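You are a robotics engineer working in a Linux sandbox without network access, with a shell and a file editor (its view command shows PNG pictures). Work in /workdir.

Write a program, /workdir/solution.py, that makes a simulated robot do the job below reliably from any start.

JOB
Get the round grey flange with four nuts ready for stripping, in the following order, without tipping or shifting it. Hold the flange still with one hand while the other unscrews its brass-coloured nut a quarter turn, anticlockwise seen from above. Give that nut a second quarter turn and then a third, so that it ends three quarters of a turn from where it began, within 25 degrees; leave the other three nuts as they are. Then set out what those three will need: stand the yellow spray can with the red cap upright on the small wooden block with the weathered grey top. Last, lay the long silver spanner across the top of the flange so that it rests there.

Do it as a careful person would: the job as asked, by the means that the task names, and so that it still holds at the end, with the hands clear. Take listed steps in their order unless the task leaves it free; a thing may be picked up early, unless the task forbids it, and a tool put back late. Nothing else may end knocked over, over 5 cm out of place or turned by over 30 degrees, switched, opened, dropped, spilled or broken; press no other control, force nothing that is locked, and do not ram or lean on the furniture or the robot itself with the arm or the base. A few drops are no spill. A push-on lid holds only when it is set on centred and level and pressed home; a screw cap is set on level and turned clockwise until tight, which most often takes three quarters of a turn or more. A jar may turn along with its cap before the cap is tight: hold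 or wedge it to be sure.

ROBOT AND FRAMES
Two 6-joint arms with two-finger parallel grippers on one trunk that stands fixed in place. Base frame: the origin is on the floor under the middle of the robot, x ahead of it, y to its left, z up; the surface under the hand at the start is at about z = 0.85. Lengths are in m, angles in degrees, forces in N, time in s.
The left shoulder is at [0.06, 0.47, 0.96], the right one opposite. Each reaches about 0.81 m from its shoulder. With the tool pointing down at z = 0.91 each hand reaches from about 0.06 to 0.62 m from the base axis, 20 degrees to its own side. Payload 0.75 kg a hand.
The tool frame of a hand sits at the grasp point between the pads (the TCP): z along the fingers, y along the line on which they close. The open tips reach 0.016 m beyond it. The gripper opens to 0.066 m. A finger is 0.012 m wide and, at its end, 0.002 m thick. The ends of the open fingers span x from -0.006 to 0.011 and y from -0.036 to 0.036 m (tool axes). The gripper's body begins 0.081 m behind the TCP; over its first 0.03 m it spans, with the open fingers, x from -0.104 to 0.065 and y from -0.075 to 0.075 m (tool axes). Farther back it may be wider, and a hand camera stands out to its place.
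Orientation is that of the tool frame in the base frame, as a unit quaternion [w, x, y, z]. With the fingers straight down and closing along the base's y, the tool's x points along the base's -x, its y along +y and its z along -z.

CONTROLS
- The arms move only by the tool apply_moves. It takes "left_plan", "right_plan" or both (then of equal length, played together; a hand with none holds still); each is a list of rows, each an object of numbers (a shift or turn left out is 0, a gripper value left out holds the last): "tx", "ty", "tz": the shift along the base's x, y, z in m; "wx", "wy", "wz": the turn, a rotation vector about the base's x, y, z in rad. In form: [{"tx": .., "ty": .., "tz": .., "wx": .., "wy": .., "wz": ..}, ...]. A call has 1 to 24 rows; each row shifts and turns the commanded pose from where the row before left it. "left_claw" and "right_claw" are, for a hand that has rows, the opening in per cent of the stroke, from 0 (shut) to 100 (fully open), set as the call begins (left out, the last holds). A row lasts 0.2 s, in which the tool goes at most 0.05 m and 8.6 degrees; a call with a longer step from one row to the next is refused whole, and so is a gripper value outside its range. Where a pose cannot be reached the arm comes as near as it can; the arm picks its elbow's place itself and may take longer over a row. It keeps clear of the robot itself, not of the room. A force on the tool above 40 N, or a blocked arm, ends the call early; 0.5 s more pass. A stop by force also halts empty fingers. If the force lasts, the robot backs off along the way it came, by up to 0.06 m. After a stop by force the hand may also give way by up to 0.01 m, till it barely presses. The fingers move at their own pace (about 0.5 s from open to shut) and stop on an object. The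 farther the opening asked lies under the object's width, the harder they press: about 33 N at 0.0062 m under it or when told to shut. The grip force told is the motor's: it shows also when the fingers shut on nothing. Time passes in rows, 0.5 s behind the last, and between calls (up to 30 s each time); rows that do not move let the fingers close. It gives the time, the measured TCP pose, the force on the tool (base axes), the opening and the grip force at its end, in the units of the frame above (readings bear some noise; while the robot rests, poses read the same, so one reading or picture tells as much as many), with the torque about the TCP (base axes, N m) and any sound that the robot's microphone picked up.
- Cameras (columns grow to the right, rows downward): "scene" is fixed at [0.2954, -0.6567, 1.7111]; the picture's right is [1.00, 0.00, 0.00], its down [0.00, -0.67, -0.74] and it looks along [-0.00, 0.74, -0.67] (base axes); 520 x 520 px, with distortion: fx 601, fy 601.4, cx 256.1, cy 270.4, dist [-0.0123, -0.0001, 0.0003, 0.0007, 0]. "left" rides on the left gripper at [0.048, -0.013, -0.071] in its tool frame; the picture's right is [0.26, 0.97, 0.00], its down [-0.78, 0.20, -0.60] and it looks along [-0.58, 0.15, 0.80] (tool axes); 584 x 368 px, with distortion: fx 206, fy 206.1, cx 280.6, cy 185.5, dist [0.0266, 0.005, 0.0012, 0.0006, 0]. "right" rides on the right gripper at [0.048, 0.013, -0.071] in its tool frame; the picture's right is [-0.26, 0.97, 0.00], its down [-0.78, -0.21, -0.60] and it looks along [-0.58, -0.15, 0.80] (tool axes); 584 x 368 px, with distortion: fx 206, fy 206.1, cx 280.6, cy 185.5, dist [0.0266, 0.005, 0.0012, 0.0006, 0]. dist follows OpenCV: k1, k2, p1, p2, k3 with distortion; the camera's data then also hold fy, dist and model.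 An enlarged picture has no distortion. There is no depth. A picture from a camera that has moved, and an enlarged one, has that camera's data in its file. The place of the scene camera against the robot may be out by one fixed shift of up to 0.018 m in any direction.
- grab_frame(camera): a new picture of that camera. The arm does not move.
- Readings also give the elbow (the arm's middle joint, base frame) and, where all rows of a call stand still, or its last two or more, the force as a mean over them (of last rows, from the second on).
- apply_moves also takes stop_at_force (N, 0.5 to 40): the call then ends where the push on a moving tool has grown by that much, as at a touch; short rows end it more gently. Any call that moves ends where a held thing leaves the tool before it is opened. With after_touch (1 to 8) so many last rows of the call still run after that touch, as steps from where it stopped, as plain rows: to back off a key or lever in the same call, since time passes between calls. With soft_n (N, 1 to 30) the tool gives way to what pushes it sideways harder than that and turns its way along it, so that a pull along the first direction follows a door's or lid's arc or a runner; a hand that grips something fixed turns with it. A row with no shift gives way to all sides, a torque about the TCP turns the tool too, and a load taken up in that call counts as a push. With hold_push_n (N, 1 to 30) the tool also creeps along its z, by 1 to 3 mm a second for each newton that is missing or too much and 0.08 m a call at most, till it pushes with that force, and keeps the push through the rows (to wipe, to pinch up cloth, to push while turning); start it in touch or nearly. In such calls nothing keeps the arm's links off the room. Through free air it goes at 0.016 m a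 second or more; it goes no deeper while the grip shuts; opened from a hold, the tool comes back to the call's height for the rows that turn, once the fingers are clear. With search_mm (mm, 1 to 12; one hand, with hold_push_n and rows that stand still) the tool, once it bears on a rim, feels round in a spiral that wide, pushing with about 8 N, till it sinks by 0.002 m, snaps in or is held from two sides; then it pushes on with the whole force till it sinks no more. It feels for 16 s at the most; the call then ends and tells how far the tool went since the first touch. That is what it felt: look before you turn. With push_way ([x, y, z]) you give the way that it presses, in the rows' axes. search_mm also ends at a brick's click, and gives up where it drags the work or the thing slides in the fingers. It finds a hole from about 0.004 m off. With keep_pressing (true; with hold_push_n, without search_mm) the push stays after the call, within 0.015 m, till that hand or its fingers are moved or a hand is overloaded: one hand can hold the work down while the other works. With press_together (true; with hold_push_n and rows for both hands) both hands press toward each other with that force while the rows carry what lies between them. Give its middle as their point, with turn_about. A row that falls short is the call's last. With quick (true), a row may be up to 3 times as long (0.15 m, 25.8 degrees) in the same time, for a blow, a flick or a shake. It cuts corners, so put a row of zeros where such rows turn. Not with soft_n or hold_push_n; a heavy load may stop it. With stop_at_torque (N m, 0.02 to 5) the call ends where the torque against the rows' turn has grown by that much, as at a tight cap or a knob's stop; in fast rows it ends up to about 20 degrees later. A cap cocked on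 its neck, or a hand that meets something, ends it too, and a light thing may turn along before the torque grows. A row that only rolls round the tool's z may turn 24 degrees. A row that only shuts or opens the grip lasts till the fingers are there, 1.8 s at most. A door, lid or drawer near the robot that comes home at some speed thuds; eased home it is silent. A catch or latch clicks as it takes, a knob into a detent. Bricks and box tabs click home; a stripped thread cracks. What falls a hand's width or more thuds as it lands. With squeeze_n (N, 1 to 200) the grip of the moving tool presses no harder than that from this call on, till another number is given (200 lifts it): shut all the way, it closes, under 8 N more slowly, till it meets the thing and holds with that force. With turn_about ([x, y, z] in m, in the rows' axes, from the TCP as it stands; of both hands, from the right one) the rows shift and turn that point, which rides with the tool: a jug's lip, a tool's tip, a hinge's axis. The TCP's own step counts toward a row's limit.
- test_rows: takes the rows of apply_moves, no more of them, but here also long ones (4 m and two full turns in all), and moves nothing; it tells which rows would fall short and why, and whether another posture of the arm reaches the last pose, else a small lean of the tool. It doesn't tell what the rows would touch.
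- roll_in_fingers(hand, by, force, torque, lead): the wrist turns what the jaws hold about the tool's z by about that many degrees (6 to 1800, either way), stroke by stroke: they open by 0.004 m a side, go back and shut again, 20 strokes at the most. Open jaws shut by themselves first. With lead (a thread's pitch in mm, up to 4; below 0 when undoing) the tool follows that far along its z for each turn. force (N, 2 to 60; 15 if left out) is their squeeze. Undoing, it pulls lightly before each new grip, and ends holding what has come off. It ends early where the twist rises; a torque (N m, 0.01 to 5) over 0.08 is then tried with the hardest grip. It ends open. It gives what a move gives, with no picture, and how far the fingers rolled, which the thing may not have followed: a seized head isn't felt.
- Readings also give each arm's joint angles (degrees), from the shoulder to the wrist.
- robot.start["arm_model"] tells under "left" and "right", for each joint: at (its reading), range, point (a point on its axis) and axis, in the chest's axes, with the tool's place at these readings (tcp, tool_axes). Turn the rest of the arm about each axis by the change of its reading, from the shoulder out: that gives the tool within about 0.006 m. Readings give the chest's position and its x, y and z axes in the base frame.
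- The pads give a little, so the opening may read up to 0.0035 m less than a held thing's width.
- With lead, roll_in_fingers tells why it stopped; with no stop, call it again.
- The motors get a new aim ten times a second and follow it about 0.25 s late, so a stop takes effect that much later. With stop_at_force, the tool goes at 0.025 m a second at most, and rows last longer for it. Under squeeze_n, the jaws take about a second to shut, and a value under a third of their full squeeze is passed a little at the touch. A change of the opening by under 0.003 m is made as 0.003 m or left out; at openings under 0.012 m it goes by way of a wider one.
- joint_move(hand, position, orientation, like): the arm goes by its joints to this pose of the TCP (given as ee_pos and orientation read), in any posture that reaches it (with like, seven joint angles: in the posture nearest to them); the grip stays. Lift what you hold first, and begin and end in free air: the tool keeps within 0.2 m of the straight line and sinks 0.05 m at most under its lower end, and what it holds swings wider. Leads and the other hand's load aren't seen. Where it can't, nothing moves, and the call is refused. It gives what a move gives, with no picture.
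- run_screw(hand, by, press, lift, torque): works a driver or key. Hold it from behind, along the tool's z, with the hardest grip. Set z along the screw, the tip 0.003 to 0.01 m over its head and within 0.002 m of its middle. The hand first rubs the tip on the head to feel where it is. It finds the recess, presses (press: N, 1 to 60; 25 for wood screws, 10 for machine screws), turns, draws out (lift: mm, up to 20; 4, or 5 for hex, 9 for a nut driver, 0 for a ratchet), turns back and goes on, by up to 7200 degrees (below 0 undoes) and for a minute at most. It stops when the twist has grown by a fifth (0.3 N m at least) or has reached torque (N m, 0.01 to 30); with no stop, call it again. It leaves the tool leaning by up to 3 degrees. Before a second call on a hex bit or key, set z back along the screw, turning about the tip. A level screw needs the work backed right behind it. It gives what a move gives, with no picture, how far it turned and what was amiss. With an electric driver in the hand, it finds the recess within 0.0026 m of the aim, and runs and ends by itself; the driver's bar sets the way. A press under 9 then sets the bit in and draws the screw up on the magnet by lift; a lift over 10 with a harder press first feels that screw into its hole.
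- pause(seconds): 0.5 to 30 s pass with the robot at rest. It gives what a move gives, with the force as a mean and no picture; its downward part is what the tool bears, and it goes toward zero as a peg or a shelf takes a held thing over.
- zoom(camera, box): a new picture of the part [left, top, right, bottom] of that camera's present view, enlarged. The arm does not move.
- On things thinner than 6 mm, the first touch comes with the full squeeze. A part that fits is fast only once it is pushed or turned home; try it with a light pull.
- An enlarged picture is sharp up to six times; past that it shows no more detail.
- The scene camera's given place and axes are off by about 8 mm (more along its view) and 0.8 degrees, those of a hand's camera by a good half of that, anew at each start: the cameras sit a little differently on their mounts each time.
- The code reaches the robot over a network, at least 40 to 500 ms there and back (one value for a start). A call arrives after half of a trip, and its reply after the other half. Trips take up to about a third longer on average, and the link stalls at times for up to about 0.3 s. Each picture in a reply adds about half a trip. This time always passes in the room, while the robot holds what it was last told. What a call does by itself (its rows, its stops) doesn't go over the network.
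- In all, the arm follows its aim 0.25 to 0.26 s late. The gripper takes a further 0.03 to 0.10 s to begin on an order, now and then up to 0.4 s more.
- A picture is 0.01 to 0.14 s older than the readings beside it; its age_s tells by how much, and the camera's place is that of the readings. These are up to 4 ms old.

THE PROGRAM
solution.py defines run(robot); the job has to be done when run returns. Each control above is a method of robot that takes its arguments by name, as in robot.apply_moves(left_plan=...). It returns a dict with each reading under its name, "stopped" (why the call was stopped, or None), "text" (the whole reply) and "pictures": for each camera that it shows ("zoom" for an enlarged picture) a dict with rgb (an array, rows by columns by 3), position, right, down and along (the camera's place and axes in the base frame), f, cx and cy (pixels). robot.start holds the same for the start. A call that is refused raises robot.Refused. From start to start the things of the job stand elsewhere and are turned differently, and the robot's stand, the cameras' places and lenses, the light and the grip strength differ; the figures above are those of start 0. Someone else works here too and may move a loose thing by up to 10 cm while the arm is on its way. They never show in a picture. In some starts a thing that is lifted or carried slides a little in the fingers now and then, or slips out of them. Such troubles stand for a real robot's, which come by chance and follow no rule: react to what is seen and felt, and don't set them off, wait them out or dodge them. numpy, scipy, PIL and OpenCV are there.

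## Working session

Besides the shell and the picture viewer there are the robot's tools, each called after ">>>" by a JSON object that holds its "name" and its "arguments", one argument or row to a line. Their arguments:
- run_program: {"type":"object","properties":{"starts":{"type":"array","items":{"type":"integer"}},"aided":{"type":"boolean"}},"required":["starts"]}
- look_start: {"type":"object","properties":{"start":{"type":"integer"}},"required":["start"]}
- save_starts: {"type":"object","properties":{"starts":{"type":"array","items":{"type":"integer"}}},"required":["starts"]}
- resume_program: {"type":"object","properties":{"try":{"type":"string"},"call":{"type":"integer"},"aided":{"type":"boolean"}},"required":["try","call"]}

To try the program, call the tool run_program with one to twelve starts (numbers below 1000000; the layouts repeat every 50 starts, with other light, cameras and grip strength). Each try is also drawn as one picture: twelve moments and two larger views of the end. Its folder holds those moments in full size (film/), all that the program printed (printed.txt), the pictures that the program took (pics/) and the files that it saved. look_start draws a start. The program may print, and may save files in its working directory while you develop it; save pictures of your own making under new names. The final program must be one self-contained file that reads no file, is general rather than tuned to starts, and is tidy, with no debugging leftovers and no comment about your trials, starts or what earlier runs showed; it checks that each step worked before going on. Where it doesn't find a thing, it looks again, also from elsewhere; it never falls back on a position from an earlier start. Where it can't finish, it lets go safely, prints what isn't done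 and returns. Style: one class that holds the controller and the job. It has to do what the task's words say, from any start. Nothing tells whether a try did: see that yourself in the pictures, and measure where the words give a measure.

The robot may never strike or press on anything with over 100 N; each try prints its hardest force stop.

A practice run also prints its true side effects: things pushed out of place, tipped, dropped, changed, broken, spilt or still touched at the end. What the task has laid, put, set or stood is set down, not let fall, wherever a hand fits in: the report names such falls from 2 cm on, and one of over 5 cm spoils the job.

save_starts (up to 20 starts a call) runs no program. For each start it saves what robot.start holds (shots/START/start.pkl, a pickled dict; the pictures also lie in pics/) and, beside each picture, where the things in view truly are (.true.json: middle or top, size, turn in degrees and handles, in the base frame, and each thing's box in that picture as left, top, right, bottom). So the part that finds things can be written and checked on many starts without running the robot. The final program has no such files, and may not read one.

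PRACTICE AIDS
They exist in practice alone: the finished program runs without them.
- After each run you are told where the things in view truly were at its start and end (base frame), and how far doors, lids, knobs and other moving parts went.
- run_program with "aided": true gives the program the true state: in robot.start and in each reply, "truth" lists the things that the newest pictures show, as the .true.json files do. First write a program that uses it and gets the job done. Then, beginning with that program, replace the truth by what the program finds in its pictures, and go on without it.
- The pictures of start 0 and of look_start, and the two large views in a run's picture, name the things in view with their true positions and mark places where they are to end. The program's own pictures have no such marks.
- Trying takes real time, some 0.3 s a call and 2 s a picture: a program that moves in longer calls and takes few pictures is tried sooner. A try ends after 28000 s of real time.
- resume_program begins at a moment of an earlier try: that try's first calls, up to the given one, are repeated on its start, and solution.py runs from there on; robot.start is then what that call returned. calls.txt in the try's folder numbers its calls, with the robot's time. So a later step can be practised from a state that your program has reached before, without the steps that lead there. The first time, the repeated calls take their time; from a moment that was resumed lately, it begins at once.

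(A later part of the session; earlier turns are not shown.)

```bash
cd /workdir; cat src/e_plan.py; sed -n 1,250p src/f_job.py
```

```text
# ------------------------------------------------------------------ planning

NUT_GAP, NUT_HOVER, STROKE_ROOM = 0.034, 0.030, 66.0
PRESS_DEPTH = 0.03  # how far below a surface the soft arm aims when it presses on it
SPANNER_GAP, CAP_GRIP_Z = 0.040, 0.212
SPANNER_POINTS = np.array([(x, y * (1 if abs(x) > 0.09 else 0.4), 0)
                           for x in np.linspace(-0.5, 0.5, 13) * SPANNER_L for y in (-0.019, 0.019)])
LOAD_POINTS = dict(can=CAN_POINTS, spanner=SPANNER_POINTS)
WIDE_GAP = 0.062

# The right hand's pose in the flange's frame and its opening, the left hand's lean and the yaw from
# which it has room to turn, and the optimiser's figures from which these follow.
Hold = namedtuple("Hold", "cost pose gap lean yaw choice")


def nut_pose(flange, yaw, lean):
    """The left hand round the brass nut, leaning by a level rotation vector (degrees)."""
    axes = Rotation.from_rotvec([*lean, 0], degrees=True).as_matrix() @ tool_axes(yaw, 90)
    return place(flange, [BOLT_R, 0, FLANGE_H + 0.0125]) - axes[:, 2] * (TIP_Z - 0.0035), axes


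def press_pose(spot, yaw, pitch, roll=0.0, gap=0.0):
    """A hand with the lowest corner of its fingertips on a spot."""
    axes = tool_axes(yaw, pitch, roll)
    tips = finger_tips(gap) @ axes.T
    weights = np.exp((tips[:, 2].min() - tips[:, 2]) / 0.001)
    return spot - weights @ tips / weights.sum(), axes


def cap_pose(foot, pitch):
    """The right hand round the cap of a can whose foot is here."""
    return foot + CAP_GRIP_Z * UP, tool_axes(azimuth("right", foot), pitch)


def plan_hold(layout, failed, like=None):
    """How both hands fit onto the flange, clear of each other and of the other things.

    The plan keeps away from those that have failed, and near an earlier one if that is given.
    """
    flange, ajar = layout["flange"], finger_points(NUT_GAP)
    toward = {hand: azimuth(hand, flange[0]) for hand in HANDS}

    def pressing(gap, angle, radius, slant, pitch, roll):
        spot = flange[0] - radius * bearing(toward["right"] + angle) + FLANGE_H * UP
        return press_pose(spot, toward["right"] + slant, pitch, roll, gap)

    def cost(choice, gap):
        angle, radius, slant, pitch, roll, yaw, *lean = choice
        right = pressing(gap, *choice[:5])
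        left = [nut_pose(flange, toward["left"] + yaw + turned, lean) for turned in np.linspace(0, STROKE_ROOM, 4)]
        raised = [backed(left[0], NUT_HOVER), backed(left[3], NUT_HOVER), backed(left[1], 0.07)]
        fingers, body = place(right, finger_points(gap)), place(right, BODY_POINTS)
        points = np.vstack([fingers, body])
        apart = hand_distance(np.vstack([local(pose, points) for pose in left + raised]), NUT_GAP).min()
        left_points = np.vstack([place(pose, ajar) for pose in left] + [place(pose, BODY_POINTS) for pose in left[::3]])
        slack = dict(right=reach_slack("right", right), left=reach_slack("left", raised[0]))
        sunk = [shifted(right, -share * PRESS_DEPTH * UP) for share in (0.5, 1)]
        bends, rolls = np.abs([wrist_angles("right", pose) for pose in sunk]).T
        novelty = [np.linalg.norm(place(compose(flange, hold.pose), BODY_POINTS) - body, axis=1).mean() for hold in failed]
        return (1.5 * lack(apart, 0.03) + 8 * lack(apart, 0.015)
                + 2 * lack(slack["right"], 0.008) + 0.1 * lack(slack["right"], 0.03)
                + 0.1 * lack(reach_slack("right", sunk[1]), 0.008)
                + 0.8 * lack(bends.min(), 12) + 3 * lack(MAX_WRIST_ROLL - rolls.max(), 30) + lack(novelty, 0.06).sum()
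                + 2 * lack(slack["left"], 0.015) + 0.5 * lack(slack["left"], 0.04)
                + 3 * lack(min(body[:, 2].min() - BENCH_Z, thing_distance("flange", flange, body).min()), 0.018)
                + 2 * lack(thing_distance("nuts", flange, points).min(), 0.010)
                + 8 * lack(thing_distance("flange", flange, fingers).min() + 0.01, 0.01)
                + 2 * lack(FLANGE_R - radius, 0.015)
                + 3 * lack(hand_clearance(layout, "right", right, gap, but=["flange"]), 0.025)
                + 3 * lack(room_clearance(layout, left_points, but=["flange"]), 0.015)
                + 0.08 * (roll / 90) ** 2 + 0.08 * (slant / 45) ** 2 + 0.05 * ((45 - pitch) / 25) ** 2
                + 0.2 * (np.hypot(*lean) / 22) ** 2 + 0.3 * (np.hypot(*lean) / 22) ** 6)

    if like:
        leeway = [6, 0.008, 3, 3, 5, 0.1, 0.1, 0.1]
        ranges = [(like.gap, np.c_[like.choice - leeway, like.choice + leeway])]
    else:
        ranges = 2 * [(gap, [(-130, 130), (0.040, 0.071), (-50, 50), (14, 65), rolls, (-150, 150 - STROKE_ROOM), (-26, 26), (-26, 26)])
                      for gap, rolls in [(0.0, (-100, 100)), (WIDE_GAP, (15, 110)), (WIDE_GAP, (-110, -15))]]
    plans = []
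    for seed, (gap, bounds) in enumerate(ranges):
        best = differential_evolution(cost, bounds, args=(gap,), popsize=9, maxiter=25 if like else 60, tol=0, seed=seed,
                                      mutation=(0.4, 0.9), recombination=0.8, strategy="randtobest1bin", polish=False)
        pose = relative(flange, pressing(gap, *best.x[:5]))
        plans.append(Hold(best.fun, pose, gap, best.x[6:], toward["left"] + best.x[5], best.x))
        if best.fun < 0.6:
            break
    return min(plans, key=lambda plan: plan.cost)


def plan_aside(layout, hold, views):
    """The nearest bare spot of the bench where the can is out of the pressing arm's way, or None."""
    can, others, pressing = layout["can"][0], without(layout, "can"), compose(layout["flange"], hold.pose)
    for distance, way in product(np.arange(0.06, 0.26, 0.02), range(0, 360, 15)):
        spot = can + distance * bearing(way)
        path = np.vstack([foot + CAN_POINTS for foot in np.linspace(can, spot, 5)[1:]])
        footing = [spot + r * bearing(a) for r in (0.02, 0.05) for a in range(0, 360, 30)]
        if (0.30 < level_distance(spot, SHOULDER["right"]) < 0.55 and room_clearance(others, path) > 0.02
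                and hand_clearance(dict(can=on_bench(*spot[:2])), "right", pressing, hold.gap) > 0.055
                and bareness(views, footing).min() > 0.5):
            return spot
    return None


def awkwardness(layout, pose, but):
    """A cost for a pose of the left hand round the spanner that lies near the arm's limits or near things."""
    above, wrist, roll = backed(pose, 0.04), elbow_and_wrist("left", pose)[1], wrist_angles("left", pose)[1]
    points = place(pose, np.vstack([finger_points(SPANNER_GAP), BODY_POINTS]))
    return (3 * lack(0.03 - level_distance(within_reach("left", above, 0.04)[0], above[0]), 0.03)
            + 3 * lack(MAX_WRIST_ROLL - abs(roll), 40) + 0.2 * (roll / 120) ** 2
            + 3 * lack(level_distance(wrist, SHOULDER["left"]) - 0.08, 0.08)
            + 3 * lack(hand_clearance(layout, "left", pose, SPANNER_GAP, but), 0.03)
            + 3 * lack(thing_distance("nuts", layout["flange"], points).min(), 0.012))


def plan_places(layout, views, failed):
    """For each way between the nuts, the cost and the pose in the flange's frame that keep the spanner's ends freest.

    failed holds the ways in which it has not come to lie level.
    """
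    ends = np.array([[(side * x, y, 0) for x in (0.10, 0.115, 0.13, 0.145) for y in np.linspace(-0.026, 0.026, 5)]
                     for side in (1, -1)])

    def option(way, skew, shift):
        across = shift * bearing(way + skew) + FLANGE_H * UP, turn(UP, way + skew)
        laid = compose(layout["flange"], across)
        return (4 * lack(room_clearance(layout, place(laid, SPANNER_POINTS), ["flange", "spanner"]), 0.025)
                + 4 * (1 - bareness(views, place(laid, ends)).mean(axis=1)).sum()
                + 0.3 * (skew / 12) ** 2 + 0.4 * (shift / 0.024) ** 2
                + 3 * sum(abs(wrap(way - other, 180)) < 45 for other in failed)), across

    return [min((option(way, skew, shift) for skew in range(-12, 13, 6) for shift in 0.008 * np.arange(-3, 4)),
                key=lambda choice: choice[0]) for way in (45, 135, 225, 315)]


def plan_spanner(layout, views, failed):
    """The left hand's pose in the spanner's frame, and the spanner's in the flange's, that suit picking and laying."""
    raised = bool(layout["spanner"][0][2] > BENCH_Z)
    places, plans = plan_places(layout, views, failed), []
    for along, yaw, pitch in product((0, -0.022, 0.022), (0, 180), (88, 80, 72, 64, 56)):
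        grip = press_pose(np.array([along, 0, -0.006 * raised]), yaw, pitch)
        picking = (awkwardness(layout, compose(layout["spanner"], grip), ["spanner"] + ["flange"] * raised)
                   + 0.5 * ((88 - pitch) / 30) ** 2 + 25 * abs(along))
        for cost, across in places:
            laying = awkwardness(layout, compose(compose(layout["flange"], across), grip), ["flange", "spanner"])
            plans.append((picking + cost + laying, grip, across))
    return min(plans, key=lambda plan: plan[0])[1:]


# ------------------------------------------------------ the controller and job

ROW_KEYS = ("tx", "ty", "tz", "wx", "wy", "wz")
STILL = np.zeros(6)
OTHER = dict(left="right", right="left")
THINGS = ("flange", "can", "block", "spanner", "beam")
ATTEMPTS, HOLD_FORCE, TOUCH_FORCE, LONGEST_STROKE, CAN_HOVER = 8, 6, 3, 33.0, 0.032
HELD_GAPS, RELEASE_GAP = dict(can=(0.046, 0.059), spanner=(0.009, 0.018)), dict(can=FULL_GAP, spanner=0.032)

# What a hand holds: the thing, its pose in the tool frame, and its pose before it was taken.
Load = namedtuple("Load", "name pose source")


def require(condition, trouble):
    if not condition:
        raise RuntimeError(trouble)


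def in_steps(change, length):
    """A shift and a rotation vector split into equal steps that are short enough for rows."""
    count = int(max(np.linalg.norm(change[:3]) / length, np.degrees(np.linalg.norm(change[3:])) / 6.5)) + 1
    return [change / count] * count


class FlangeJob:
    """Drives the robot through the job. A step that goes wrong raises RuntimeError and is begun afresh."""

    def __init__(self, robot):
        self.robot, self.state = robot, robot.start
        self.start_poses = {hand: self.reading(hand) for hand in HANDS}
        self.aimed_axes = {hand: self.reading(hand)[1] for hand in HANDS}
        self.skew = {hand: np.eye(3) for hand in HANDS}
        self.rise = {hand: 0.0 for hand in HANDS}
        self.camera_error = {camera: np.zeros(3) for camera in (*HANDS, "scene")}
        self.load = {hand: None for hand in HANDS}
        self.layout, self.overviews = {}, []
        self.fallen, self.failed_holds, self.failed_ways = set(), [], []
        self.pressing = False
        self.turned, self.corner, self.unseen_stroke = 0.0, None, 0.0

    # Readings and their corrections

    def reading(self, hand):
        axes = Rotation.from_quat(np.roll(self.state[hand + "_orientation"], -1)).as_matrix()
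        return np.array(self.state[hand + "_ee_pos"]), axes

    def skew_at(self, hand, position):
        """The turn from the hand's read axes to its true ones; it goes round with the arm."""
        frame = turn(UP, azimuth(hand, position))
        return frame @ self.skew[hand] @ frame.T

    def as_read(self, hand, pose):
        return pose[0] - self.rise[hand] * UP, self.skew_at(hand, pose[0]).T @ pose[1]

    def pose(self, hand):
        position, axes = self.reading(hand)
        return position + self.rise[hand] * UP, self.skew_at(hand, position) @ axes

    def opening(self, hand):
        return self.state[hand + "_finger_gap"]

    def level(self, hand, seen, yaw=None):
        """Correct the hand's readings so that a thing it saw stands on the bench, with this yaw if given."""
        tcp = self.pose(hand)[0]
        fix = Rotation.from_rotvec(swing_between(seen[1][:, 2], UP)).as_matrix()
        if yaw is not None:
            fix = turn(UP, yaw - heading(fix @ seen[1][:, 0])) @ fix
        frame = turn(UP, azimuth(hand, tcp))
        origin = tcp + fix @ (seen[0] - tcp)
        self.skew[hand] = frame.T @ fix @ frame @ self.skew[hand]
        self.rise[hand] += BENCH_Z - origin[2]
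        return on_bench(origin[0], origin[1], heading(fix @ seen[1][:, 0]))

    def shift_layout(self, shift):
        self.layout = {name: shifted(pose, shift) for name, pose in self.layout.items()}
        self.overviews = [dict(view, position=view["position"] + shift) for view in self.overviews]
        self.camera_error["scene"] += shift

    # Moving

    def send(self, hand, steps, **options):
        """Run steps (a shift and a rotation vector each) as rows. Tells whether the robot stopped short."""
        for first in range(0, len(steps), 24):
            batch = steps[first:first + 24]
            for step in batch:
                self.aimed_axes[hand] = Rotation.from_rotvec(step[3:]).as_matrix() @ self.aimed_axes[hand]
            rows = [dict(zip(ROW_KEYS, step.tolist())) for step in batch]
            self.state = self.robot.apply_moves(**{hand + "_plan": rows}, **options)
            stopped = bool(self.state["stopped"]) or "out of reach" in self.state["text"]
            if stopped:
                self.aimed_axes[hand] = self.reading(hand)[1]
            if self.state["stopped"]:
                self.pressing = False
            self.check_load(hand)
            if stopped:
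                return True
        return False

    def follow(self, hand, poses, stride):
        """Move from where the hand is through poses; the rows get shorter near full stretch."""
        steps, last = [], (self.reading(hand)[0], self.aimed_axes[hand])
        for pose in poses:
            target = self.as_read(hand, pose)
            change = np.r_[target[0] - last[0], rotvec(target[1] @ last[1].T)]
            steps += in_steps(change, min(stride, max(0.008, 0.4 * reach_slack(hand, target))))
            last = target
        return self.send(hand, steps + [STILL])

    def settle(self, hand, pose, level=0.002, upright=0.004, tries=10):
        """Close in on a pose nearby, from above where it lies lower. Tells whether the soft joints got there."""
        gain, before, resisted, play = 1.0, 0.0, 0.0, 0.04
        for attempt in range(tries + 1):
            error = pose[0] - self.pose(hand)[0]
            askew = np.degrees(np.linalg.norm(rotvec(self.as_read(hand, pose)[1] @ self.aimed_axes[hand].T)))
            there = np.hypot(*error[:2]) < level and abs(error[2]) < upright and askew < 1.5
            if there or attempt == tries or resisted > play:
                return there
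            bounced = error[2] * before < 0 and abs(error[2]) > upright
            gain, before = (0.3 * gain if bounced else min(2 * gain, 1.0)), error[2]
            rise = gain * (error[2] + 0.35 * max(-error[2] - upright, 0))
            self.follow(hand, [shifted(pose, (rise - error[2]) * UP)], 0.012)
            sunk = pose[0][2] - error[2] - self.pose(hand)[0][2]
            resisted = resisted - rise if sunk < 0.002 < -rise else 0.0
            play = 0.04 if rise > 0 else 0.012 if sunk > 0.002 else play  # the joints stick only on turning back

    def lift(self, hand, by, way=UP):
        """Draw the hand away by at least most of this distance, however hard it was pressing."""
        start = self.pose(hand)
        for _ in range(5):
            if (self.pose(hand)[0] - start[0]) @ way > 0.7 * by:
                break
            self.follow(hand, [within_reach(hand, shifted(start, by * way), 0.006)], 0.012)

    def travel(self, hand, pose, lowest=0.0):
        """Go to a pose in free air, over the things that are in the way."""
        load = self.load[hand]
        room = dict(without(self.layout, load and load.name), hand=self.pose(OTHER[hand]))
        points = load and place(load.pose, LOAD_POINTS[load.name])
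        for stride in (0.02 if load else 0.035, 0.015, 0.008):
            if not self.follow(hand, route(room, hand, self.pose(hand), pose, self.opening(hand), points, lowest), stride):
                return
        raise RuntimeError(f"the {hand} arm was stopped on its way")

    def park(self, hand):
        pose = SHOULDER[hand] + 0.26 * bearing(-20) + 0.20 * UP, tool_axes(-20, 80)
        if np.linalg.norm(pose[0] - self.pose(hand)[0]) > 0.05:
            self.travel(hand, pose)

    def grip(self, hand, gap):
        self.send(hand, [STILL], **{hand + "_claw": 100 * gap / FULL_GAP})

    def roll(self, hand, degrees):
        """Turn the wrist alone, anticlockwise seen from behind the hand."""
        self.send(hand, in_steps(np.r_[0, 0, 0, -np.radians(degrees) * self.aimed_axes[hand][:, 2]], 1) + [STILL])

    def push_down(self, hand, force, inward=0.0, **options):
        """Sink until the hand bears on something with this force, slanting toward the shoulder if asked."""
        way = -UP - inward * bearing(azimuth(hand, self.pose(hand)[0]))
        for _ in range(6):
            before = self.pose(hand)[0][2]
            self.send(hand, [STILL] * 14, hold_push_n=force, push_way=(way / np.linalg.norm(way)).tolist(), **options)
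            if before - self.pose(hand)[0][2] < 0.002:
                break

    # Looking

    def view(self, camera):
        return self.view_of(camera, self.robot.grab_frame(camera=camera)["pictures"][camera])

    def placed(self, camera, picture, taken_at=None):
        """A picture with its camera's place corrected, and carried along if the hand has moved since."""
        if camera == "scene":
            return dict(picture, position=picture["position"] + self.camera_error[camera])
        then, now = taken_at or self.reading(camera), self.pose(camera)
        position = place(now, local(then, picture["position"]) + self.camera_error[camera])
        return dict(picture, position=position, **{a: now[1] @ then[1].T @ picture[a] for a in ("right", "down", "along")})

    def view_of(self, camera, picture):
        """A picture without what the fingers hide in it, or for the scene camera the arms."""
        hulls = {hand: arm_hulls(hand, self.pose(hand), self.opening(hand)) for hand in HANDS}
        hiding = hulls["left"] + hulls["right"] if camera == "scene" else hulls[camera][:2]
        return masked(make_view(self.placed(camera, picture)), hiding, 0.2 if camera == "scene" else 0.7)

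    def close_up(self, camera, point, radius):
        """An enlarged picture of what lies within a radius of a point."""
        whole = self.placed(camera, self.robot.start["pictures"][camera], self.start_poses.get(camera))
        height, width = whole["rgb"].shape[:2]
        depth = max((point - whole["position"]) @ whole["along"], 0.03)
        half = np.clip(radius * whole["f"] / depth, 16, height / 2)
        u, v = np.clip(project(whole, point), half, [width - half, height - half])
        box = [int(u - half), int(v - half), int(u + half), int(v + half)]
        return self.view_of(camera, self.robot.zoom(camera=camera, box=box)["pictures"]["zoom"])

    def calibrate(self, hand, view):
        """Find the camera's true place on the hand from where the open fingers show."""
        pose, gap = self.pose(hand), self.opening(hand)
        bare = dict(view, clear=np.ones_like(view["clear"]))
        fits = [fit(bare, lambda eye: fingers_outline(gap), shifted(pose, pose[1] @ [x, y, 0]), [0.006] * 3 + [0.02] * 3, 0.005)
                for x, y in product((-0.004, 0.004), repeat=2)]
        seen, support, _ = max(fits, key=lambda result: result[1])
        if support > 0.7:
            self.camera_error[hand] = self.camera_error[hand] - local(pose, seen[0])
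        return support > 0.7

    def look_from(self, hand, point, back, height, pitch):
        """Bring a hand's camera to bear on a point of the bench."""
        yaw = azimuth(hand, point)
        back = min(back, level_distance(point, SHOULDER[hand]) - 0.2)
        pose = on_bench(*point[:2])[0] - back * bearing(yaw) + height * UP, tool_axes(yaw, pitch)
        while hand_clearance(self.layout, hand, within_reach(hand, pose, 0.04), FULL_GAP) < 0.04 and pose[0][2] < 1.2:
            pose = shifted(pose, 0.02 * UP)
        self.travel(hand, within_reach(hand, pose, 0.04))

    def survey(self, *names):
        """Find things in the scene camera's picture. Returns the names of those that don't show."""
        view, missing = self.view("scene"), []
        for name in names:
            seen = seek(view, self.layout, name, (0.45, 0.0), 0.62, 0.8)
            if seen is None:
                missing.append(name)
                continue
            if name == "flange":
                near = self.close_up("scene", place(seen, [0, 0, 0.02]), 0.11)
                seen = face_brass(near, fit(near, flange_outline, seen, [0.03, 0.03, 0.03, 0.8, 0.8, 0.01], 0.003)[0])[0]
                seen = through_nut(seen, fit_nut(near, seen))
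                self.camera_error["scene"][2] += BENCH_Z - seen[0][2]
                view = dict(view, position=view["position"] + (BENCH_Z - seen[0][2]) * UP)
            self.layout[name] = at_rest(name, seen)
        self.overviews.append(view)
        return missing

    def find(self, *names):
        """Find things with the scene camera, else with the arms out of its way, else from the hands."""
        missing = self.survey(*names)
        if missing:
            for hand in HANDS:
                self.park(hand)
            missing = self.survey(*missing)
        for hand, y in (("left", 0.35), ("left", 0.05), ("right", -0.35), ("right", -0.05)):
            if missing:
                self.look_from(hand, np.array([0.45, y]), 0.15, 0.30, 70)
                missing = [name for name in missing if not self.sight(hand, name, (0.45, y), 0.35)]
                self.park(hand)
        require(set(missing) <= {"beam"}, f"cannot find the {' or the '.join(missing)}")

    def sight(self, camera, name, near=None, reach=0.14):
        """Look for a thing near a point, or near its last place, and enter it in the layout. Tells whether it shows."""
        near = self.layout[name][0] if near is None else near
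```

```bash
cd /workdir; sed -n 251,671p src/f_job.py
```

```text
        view = self.close_up(camera, near + TOP[name] / 2 * UP, 0.18) if camera == "scene" else self.view(camera)
        seen = seek(view, self.layout, name, near, reach, 0.8 if camera == "scene" else 2)
        if seen is not None:
            self.layout[name] = at_rest(name, face_brass(view, seen)[0] if name == "flange" else seen)
            self.overviews.append(view)
        return seen is not None

    def sight_flange(self, hand, slant):
        """The flange and its brass nut as a hand sees them, near where the layout has them."""
        view, known = self.view(hand), self.layout["flange"]
        seen = locate(view, "flange", known, 0.06, slant)
        require(seen is not None, "the flange is not where it was")
        faced, clearness = face_brass(view, seen)
        if clearness < 0.3:
            faced = seen[0], seen[1] @ turn(UP, yaw_of(known) - yaw_of(seen))
        require(abs(wrap(yaw_of(faced) - yaw_of(known))) < 12, "the flange has been turned")
        nut = fit_nut(self.close_up(hand, place(faced, [BOLT_R, 0, BRASS_TOP]), 0.03), faced)
        return through_nut(faced, nut), nut

    def take_bearings(self, hand):
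        """Bring a hand's readings and the layout into agreement by a look at the flange."""
        known = self.layout["flange"]
        shift = self.level(hand, self.sight_flange(hand, 4)[0], yaw_of(known))[0] - known[0]
        require(np.linalg.norm(shift) < 0.045, "the flange has been moved")
        self.shift_layout(shift)

    def level_on_flange(self, hand):
        """The same from close by, where little of the flange may show. Tells whether it did."""
        known = self.layout["flange"]
        seen = locate(self.view(hand), "flange", known, 0.03, 2)
        if seen is not None:
            self.shift_layout(self.level(hand, seen)[0] - known[0])
        return seen is not None

    # The nut

    def plan_hands(self):
        """Plan both hands' places on the flange; the can is set aside if it leaves the right arm no way."""
        def room_by_can(hold):
            return hand_clearance(dict(can=self.layout["can"]), "right", compose(self.layout["flange"], hold.pose), hold.gap)

        free = plan_hold(without(self.layout, "can"), self.failed_holds)
        if room_by_can(free) < 0.05:
            self.look_at_can()
        if room_by_can(free) > 0.025:
            return free
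        cramped = plan_hold(self.layout, self.failed_holds)
        if cramped.cost < free.cost + 0.3 and room_by_can(cramped) > 0.022:
            return cramped
        spot = plan_aside(self.layout, free, self.overviews)
        require(spot is not None, "there is no place to set the can aside")
        self.set_can_aside(spot)
        return free

    def hold_flange(self, hold):
        """Press the right hand's fingertips on the flange."""
        def target(height):
            return shifted(compose(self.layout["flange"], hold.pose), height * UP)

        self.grip("right", hold.gap)
        self.travel("right", within_reach("right", target(0.065), 0.008))
        self.settle("right", target(0.05), 0.004, 0.008, 4)
        require(self.level_on_flange("right"), "the flange is not under the right hand")
        if hold.cost > 0.6:
            hold = plan_hold(self.layout, self.failed_holds, like=hold)
        self.settle("right", target(0.025), 0.004, 0.008, 4)
        self.level_on_flange("right")
        self.settle("right", target(0.012), 0.002, 0.007, 6)
        self.press_flange(target(0))

    def press_flange(self, pose):
        """Bear down on the flange with the right hand at this pose, more lightly where the arm is at full stretch."""
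        def short(depth):
            return max(0.003 - reach_slack("right", self.as_read("right", shifted(pose, -depth * UP))), 0)

        force, depth = (TOUCH_FORCE, PRESS_DEPTH / 2) if short(PRESS_DEPTH) else (HOLD_FORCE, PRESS_DEPTH)
        self.push_down("right", force, short(depth) / (depth + self.pose("right")[0][2] - pose[0][2]), keep_pressing=True)
        tips = local(self.layout["flange"], place(self.pose("right"), finger_tips(self.opening("right"))))
        x, y, z = tips[tips[:, 2].argmin()]
        require(abs(z - FLANGE_H) < 0.006 and np.hypot(x, y) < FLANGE_R and level_distance(self.pose("right")[0], pose[0]) < 0.015,
                "the right hand missed the flange's top")
        self.pressing = True

    def count_turn(self, nut):
        """Add up the nut's turn from where its corners point; they repeat every 60 degrees."""
        pose, support = nut
        require(support > 0.55, "the brass nut does not show clearly")
        corner = yaw_of(pose) - yaw_of(self.layout["flange"])
        if self.corner is not None:
            self.turned += self.unseen_stroke / 2 + wrap(corner - self.corner - self.unseen_stroke / 2, 60)
        self.corner, self.unseen_stroke = corner, 0.0

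    def check_nut_from_above(self):
        seen, (nut, support) = self.sight_flange("left", 2)
        self.layout["flange"] = self.level("left", seen, yaw_of(self.layout["flange"]))
        self.count_turn((compose(self.layout["flange"], relative(seen, nut)), support))

    def check_nut_between_fingers(self):
        """Measure the nut from close by. Tells whether it showed well enough."""
        flange = self.layout["flange"]
        nut, support = fit_nut(self.close_up("left", place(flange, [BOLT_R, 0, BRASS_TOP]), 0.025), flange)
        if support > 0.7:
            self.layout["flange"] = shifted(flange, (nut[0] - place(flange, [BOLT_R, 0, 0])) * [1, 1, 0])
            self.count_turn((nut, support))
        return support > 0.7

    def stroke(self, hold, most):
        """Take the nut by two flats and turn it by at most this much, within the wrist's free sector."""
        def flats():
            return hold.yaw + (self.corner + yaw_of(self.layout["flange"]) - hold.yaw + 3) % 60 - 3

        def at_nut(yaw):
            return nut_pose(self.layout["flange"], yaw, hold.lean)

        now, yaw = self.pose("left"), flats()
        if np.linalg.norm(now[0] - at_nut(yaw)[0]) > 0.012 or abs(wrap(yaw_of(now) - yaw_of(at_nut(yaw)))) > 10:
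            self.rise_off_nut()
            self.settle("left", backed(at_nut(yaw), NUT_HOVER), 0.004, 0.008, 4)
            self.check_nut_from_above()
            yaw += wrap(flats() - yaw, 60)
            self.settle("left", backed(at_nut(yaw), NUT_HOVER - 0.008), 0.003, 0.009, 4)
            if not self.settle("left", at_nut(yaw), 0.002, 0.0033):
                return self.rise_off_nut()
            self.check_nut_between_fingers()
        if not self.settle("left", at_nut(yaw), 0.0025, 0.0033):
            return self.rise_off_nut()
        if not self.pressing:
            self.press_flange(self.pose("right"))
        self.grip("left", 0.0)
        if self.pressing and abs(self.opening("left") - NUT_FLATS) < 0.0035:
            self.unseen_stroke = min(most, LONGEST_STROKE, hold.yaw + STROKE_ROOM - 3 - yaw)
            self.roll("left", self.unseen_stroke)
        self.grip("left", NUT_GAP)
        if not self.check_nut_between_fingers():
            self.rise_off_nut()
            self.check_nut_from_above()

    def rise_off_nut(self):
        now = self.pose("left")
        missing = BENCH_Z + STUD_TOP + TIP_Z + 0.014 - now[0][2]
        if missing > 0:
            self.lift("left", missing + 0.003, -now[1][:, 2])

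    def turn_nut(self):
        self.find(*THINGS)
        self.park("right")
        self.look_from("left", self.layout["flange"][0], 0.07, 0.17, 78)
        self.survey(*THINGS)
        self.take_bearings("left")
        self.overviews.append(self.view("left"))
        self.park("left")
        self.look_from("right", self.layout["flange"][0], 0.13, 0.17, 60)
        self.take_bearings("right")
        self.survey("can", "block")
        hold = self.plan_hands()
        try:
            self.hold_flange(hold)
            self.unscrew(hold)
        except RuntimeError:
            self.failed_holds.append(hold)
            raise

    def unscrew(self, hold):
        """Give the nut its three quarter turns while the right hand holds the flange."""
        pressing = self.pose("right")[0]
        self.grip("left", NUT_GAP)
        above = backed(nut_pose(self.layout["flange"], hold.yaw + STROKE_ROOM / 3, hold.lean), 0.10)
        self.travel("left", within_reach("left", above))
        self.check_nut_from_above()
        for goal in (90, 180, 270):
            for _ in range(12):
                if self.turned > goal - 4:
                    break
                require(np.linalg.norm(self.pose("right")[0] - pressing) < 0.008, "the right hand has lost its hold")
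                self.stroke(hold, goal - self.turned)
            require(abs(self.turned - goal) < 12 or goal < min(self.turned, 270), "the nut does not follow the fingers")
        self.rise_off_nut()
        self.settle("left", within_reach("left", above), 0.01, 0.02, 3)
        self.check_nut_from_above()
        require(abs(self.turned - 270) < 15, "the nut is not at three quarters of a turn")

    # Carrying

    def take(self, hand, name, pose):
        """Shut the fingers on a thing that has this pose."""
        self.grip(hand, 0.0)
        self.load[hand] = Load(name, relative(self.pose(hand), pose), pose)
        self.check_load(hand)

    def check_load(self, hand):
        """What the fingers have lost has to be taken and set down anew, wherever it fell."""
        load = self.load[hand]
        if load and not HELD_GAPS[load.name][0] < self.opening(hand) < HELD_GAPS[load.name][1]:
            self.fallen.add(load.name)
            self.let_go(hand)
            raise RuntimeError(f"the {load.name} is not between the fingers")

    def carried(self, hand):
        return compose(self.pose(hand), self.load[hand].pose)

    def bringing(self, hand, pose):
        """The hand's pose that gives what it holds this pose."""
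        return compose(pose, inverse(self.load[hand].pose))

    def let_go(self, hand):
        """Open the fingers and draw them clear."""
        name = self.load[hand].name
        self.layout[name] = at_rest(name, self.carried(hand))
        self.load[hand] = None
        self.grip(hand, RELEASE_GAP[name])
        self.lift(hand, 0.09, -self.pose(hand)[1][:, 2])

    def put_down(self, hand):
        """Lower what the hand holds until it is borne, and let go."""
        self.push_down(hand, TOUCH_FORCE)
        self.fallen.discard(self.load[hand].name)
        self.let_go(hand)

    def put_back(self, hand):
        """Return what the hand holds to where it came from."""
        above = self.bringing(hand, shifted(self.load[hand].source, 0.025 * UP))
        self.lift(hand, 0.03)
        self.travel(hand, above)
        self.settle(hand, above, 0.004, 0.01, 3)
        self.put_down(hand)

    # The can

    def look_at_can(self):
        self.look_from("right", self.layout["can"][0], 0.09, self.layout["can"][0][2] - BENCH_Z + 0.30, 70)
        require(self.sight("right", "can"), "the can is not where it was")

    def pick_can(self, destination):
        """Take the can by its cap, steeply but so that the arm reaches the destination too."""
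        self.grip("right", FULL_GAP)
        self.look_at_can()
        feet = self.layout["can"][0], destination + 0.03 * UP
        pitch = next((p for p in (55, 45, 35) if min(reach_slack("right", cap_pose(foot, p)) for foot in feet) > 0.085), 25)
        self.travel("right", backed(cap_pose(feet[0], pitch), 0.085))
        self.settle("right", backed(cap_pose(feet[0], pitch), 0.07), 0.004, 0.008, 4)
        seen = locate(self.view("right"), "can", self.layout["can"], 0.03, 2)
        require(seen is not None, "the can is not before the fingers")
        foot = place(seen, [0, 0, CAP_GRIP_Z]) - CAP_GRIP_Z * UP
        for back in (0.05, 0.0):
            there = self.settle("right", backed(cap_pose(foot, pitch), back), 0.003, 0.006, 6)
        require(there, "the right hand does not get round the can's cap")
        self.take("right", "can", (foot, turn(UP, azimuth("right", foot))))

    def carry_can(self, foot):
        """Lift the can and bring its foot over a point, upright."""
        pose = self.bringing("right", (foot + CAN_HOVER * UP, turn(UP, azimuth("right", foot))))
        require(reach_slack("right", pose) > 0.01, "the can's place is out of reach")
        self.lift("right", max(pose[0][2] - self.pose("right")[0][2], 0.001))
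        self.travel("right", pose)
        self.settle("right", pose, 0.008, 0.012, 3)

    def set_can_aside(self, spot):
        self.pick_can(spot)
        self.carry_can(spot)
        self.put_down("right")
        self.look_at_can()

    def sight_can_over_block(self, touching):
        """The carried can as the scene camera sees it, and the level way from its foot to the middle of the block.

        That camera is poor at depth, so the can is slid along the line of sight to the height that it must have.
        """
        hanging = shifted((self.pose("right")[0], np.eye(3)), -CAP_GRIP_Z * UP)
        view = self.close_up("scene", hanging[0] + 0.08 * UP, 0.17)
        can = locate(view, "can", hanging, 0.05, 3)
        require(can is not None, "the carried can does not show")
        self.layout["can"] = can
        block = seek(view, self.layout, "block", self.layout["block"][0], 0.14, 0.8)
        require(block is not None, "the block does not show")
        self.layout["block"], top = at_rest("block", block), block[0] + BLOCK[2] * UP
        borne = touching and -0.012 < hanging[0][2] - top[2] < 0.025
        height = top[2] + CAN_R * np.sin(np.radians(tilt_of(can))) if borne else hanging[0][2]
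        ray = can[0] - view["position"]
        can = shifted(can, ray * (height - can[0][2]) / ray[2])
        return can, (top - can[0]) * [1, 1, 0], borne

    def can_is_set(self):
        self.find("can", "block")
        self.sight("scene", "can")
        along, across, height = np.abs(local(self.layout["block"], self.layout["can"][0]))
        return along < 0.04 and across < 0.018 and height > 0.02 and "can" not in self.fallen

    def stand_can(self):
        if self.can_is_set():
            return
        self.pick_can(self.layout["block"][0] + BLOCK[2] * UP)
        self.carry_can(self.layout["block"][0] + BLOCK[2] * UP)
        allowance = np.zeros(3)  # for how the can strays while it is lowered
        for attempt in range(6):
            can, way, _ = self.sight_can_over_block(False)
            if np.linalg.norm(way) > 0.035:
                self.carry_can(self.carried("right")[0] * [1, 1, 0] + way + (BENCH_Z + BLOCK[2]) * UP)
                continue
            righting = swing_between(can[1][:, 2], UP)
            shift = way + allowance + np.cross(righting, CAP_GRIP_Z * can[1][:, 2])
            self.send("right", in_steps(np.r_[shift, righting], 0.008) + [STILL])
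            self.push_down("right", TOUCH_FORCE)
            can, way, borne = self.sight_can_over_block(True)
            along, across, _ = way @ self.layout["block"][1]
            if borne and np.hypot(along / 2.5, across) < 0.007 + 0.0012 * attempt and tilt_of(can) < 3.5 + 0.3 * attempt:
                break
            allowance += 0.8 * way * borne
            self.lift("right", CAN_HOVER)
        else:
            raise RuntimeError("the can does not get onto the block")
        self.put_down("right")
        self.withdraw()
        require(self.can_is_set(), "the can is not on the block")

    # The spanner

    def look_at_spanner(self):
        self.grip("left", FULL_GAP)
        self.look_from("left", self.layout["spanner"][0], 0.06, 0.20, 80)
        require(self.sight("left", "spanner"), "the spanner is not where it was")

    def pick_spanner(self, grip):
        """Take the spanner with the hand at this pose in its frame."""
        def target(height):
            return shifted(compose(self.layout["spanner"], grip), height * UP)

        raised = self.layout["spanner"][0][2] > BENCH_Z
        spread = [0.01, 0.01, 0.008, 3, 3, 4] if raised else [0.01, 0.01, 0.005, 0.5, 1, 4]
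        self.travel("left", within_reach("left", target(0.10)))
        for height in (0.09, 0.04):
            self.settle("left", within_reach("left", target(height)), 0.004, 0.01, 3)
            seen, support, _ = fit(self.view("left"), spanner_outline, self.layout["spanner"], spread, 0.007)
            require(support > 0.4, "the spanner is not under the fingers")
            self.layout["spanner"] = at_rest("spanner", seen if raised else on_bench(*seen[0][:2], yaw_of(seen)))
        self.grip("left", SPANNER_GAP)
        self.settle("left", target(0.015), 0.003, 0.007, 5)
        if raised:
            self.settle("left", target(0), 0.003, 0.004, 5)
        else:
            self.push_down("left", TOUCH_FORCE)
        self.take("left", "spanner", compose(self.pose("left"), inverse(grip)))
        self.lift("left", 0.05)

    def spanner_on_flange(self):
        along, across, _ = np.abs(local(self.layout["spanner"], self.layout["flange"][0] + FLANGE_H * UP))
        return along < 0.04 and across < 0.022 and abs(self.layout["spanner"][0][2] - BENCH_Z - FLANGE_H) < 0.016

    def spanner_lies_level(self):
        """Measure the spanner's slope against the flange's top, in one enlarged picture from the hand."""
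        view = self.close_up("left", self.layout["spanner"][0], 0.16)
        flange = locate(view, "flange", self.layout["flange"], 0.03, 2)
        seen, support, _ = fit(view, spanner_outline, self.layout["spanner"], [0.01, 0.01, 0.01, LEANING, LEANING, 3], 0.005)
        return flange is None or support < 0.35 or abs(slope_of(relative(flange, seen))) < 4.5

    def lay_spanner(self):
        self.find("flange", "spanner")
        self.look_at_spanner()
        if self.spanner_on_flange() and "spanner" not in self.fallen and self.spanner_lies_level():
            return
        grip, across = plan_spanner(self.layout, self.overviews, self.failed_ways)

        def target(height):
            return shifted(compose(compose(self.layout["flange"], across), grip), height * UP)

        self.pick_spanner(grip)
        self.travel("left", within_reach("left", target(0.055)), BENCH_Z + 0.10)
        require(self.level_on_flange("left"), "the flange is not under the spanner")
        self.settle("left", target(0.035), 0.005, 0.012, 2)
        self.settle("left", target(0.015), 0.003, 0.007, 5)
        self.put_down("left")
        self.look_at_spanner()
        require(self.spanner_on_flange(), "the spanner is not across the flange")
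        if not self.spanner_lies_level():
            self.fallen.add("spanner")
            self.failed_ways.append(yaw_of(across))
            raise RuntimeError("the spanner does not lie level on the flange")

    # The job

    def withdraw(self):
        """Put back what is held, free the fingers and park both hands."""
        for hand in HANDS:
            if self.load[hand]:
                self.put_back(hand)
            if hand == "left" and self.opening(hand) < NUT_GAP - 0.005:
                self.grip(hand, NUT_GAP)
            pose = self.pose(hand)
            if pose[0][2] < BENCH_Z + 0.11 or hand_clearance(self.layout, hand, pose, self.opening(hand)) < 0.02:
                self.lift(hand, 0.08, -pose[1][:, 2] if hand == "left" else UP)
            self.park(hand)
            if self.opening(hand) < FULL_GAP - 0.003:
                self.grip(hand, FULL_GAP)

    def attempt(self, step):
        """Run a step until it has worked and the hands are clear. Tells whether it did."""
        for count in range(ATTEMPTS):
            try:
                if count:
                    self.withdraw()
                step()
                self.withdraw()
                return True
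            except (RuntimeError, self.robot.Refused) as trouble:
                print(f"Trouble: {trouble}.")
        return False

    def run(self):
        for hand in HANDS:
            self.calibrate(hand, self.view_of(hand, self.robot.start["pictures"][hand]))
        steps = [(self.turn_nut, "turning the brass nut"), (self.stand_can, "standing the can on the block"),
                 (self.lay_spanner, "laying the spanner across the flange")]
        for index, (step, _) in enumerate(steps):
            if not self.attempt(step):
                self.attempt(self.withdraw)
                print("Not done: " + ", ".join(what for _, what in steps[index:]) + ".")
                return
        print(f"Done: the nut is turned by {self.turned:.0f} degrees, the can and the spanner are set out.")


def run(robot):
    FlangeJob(robot).run()
```

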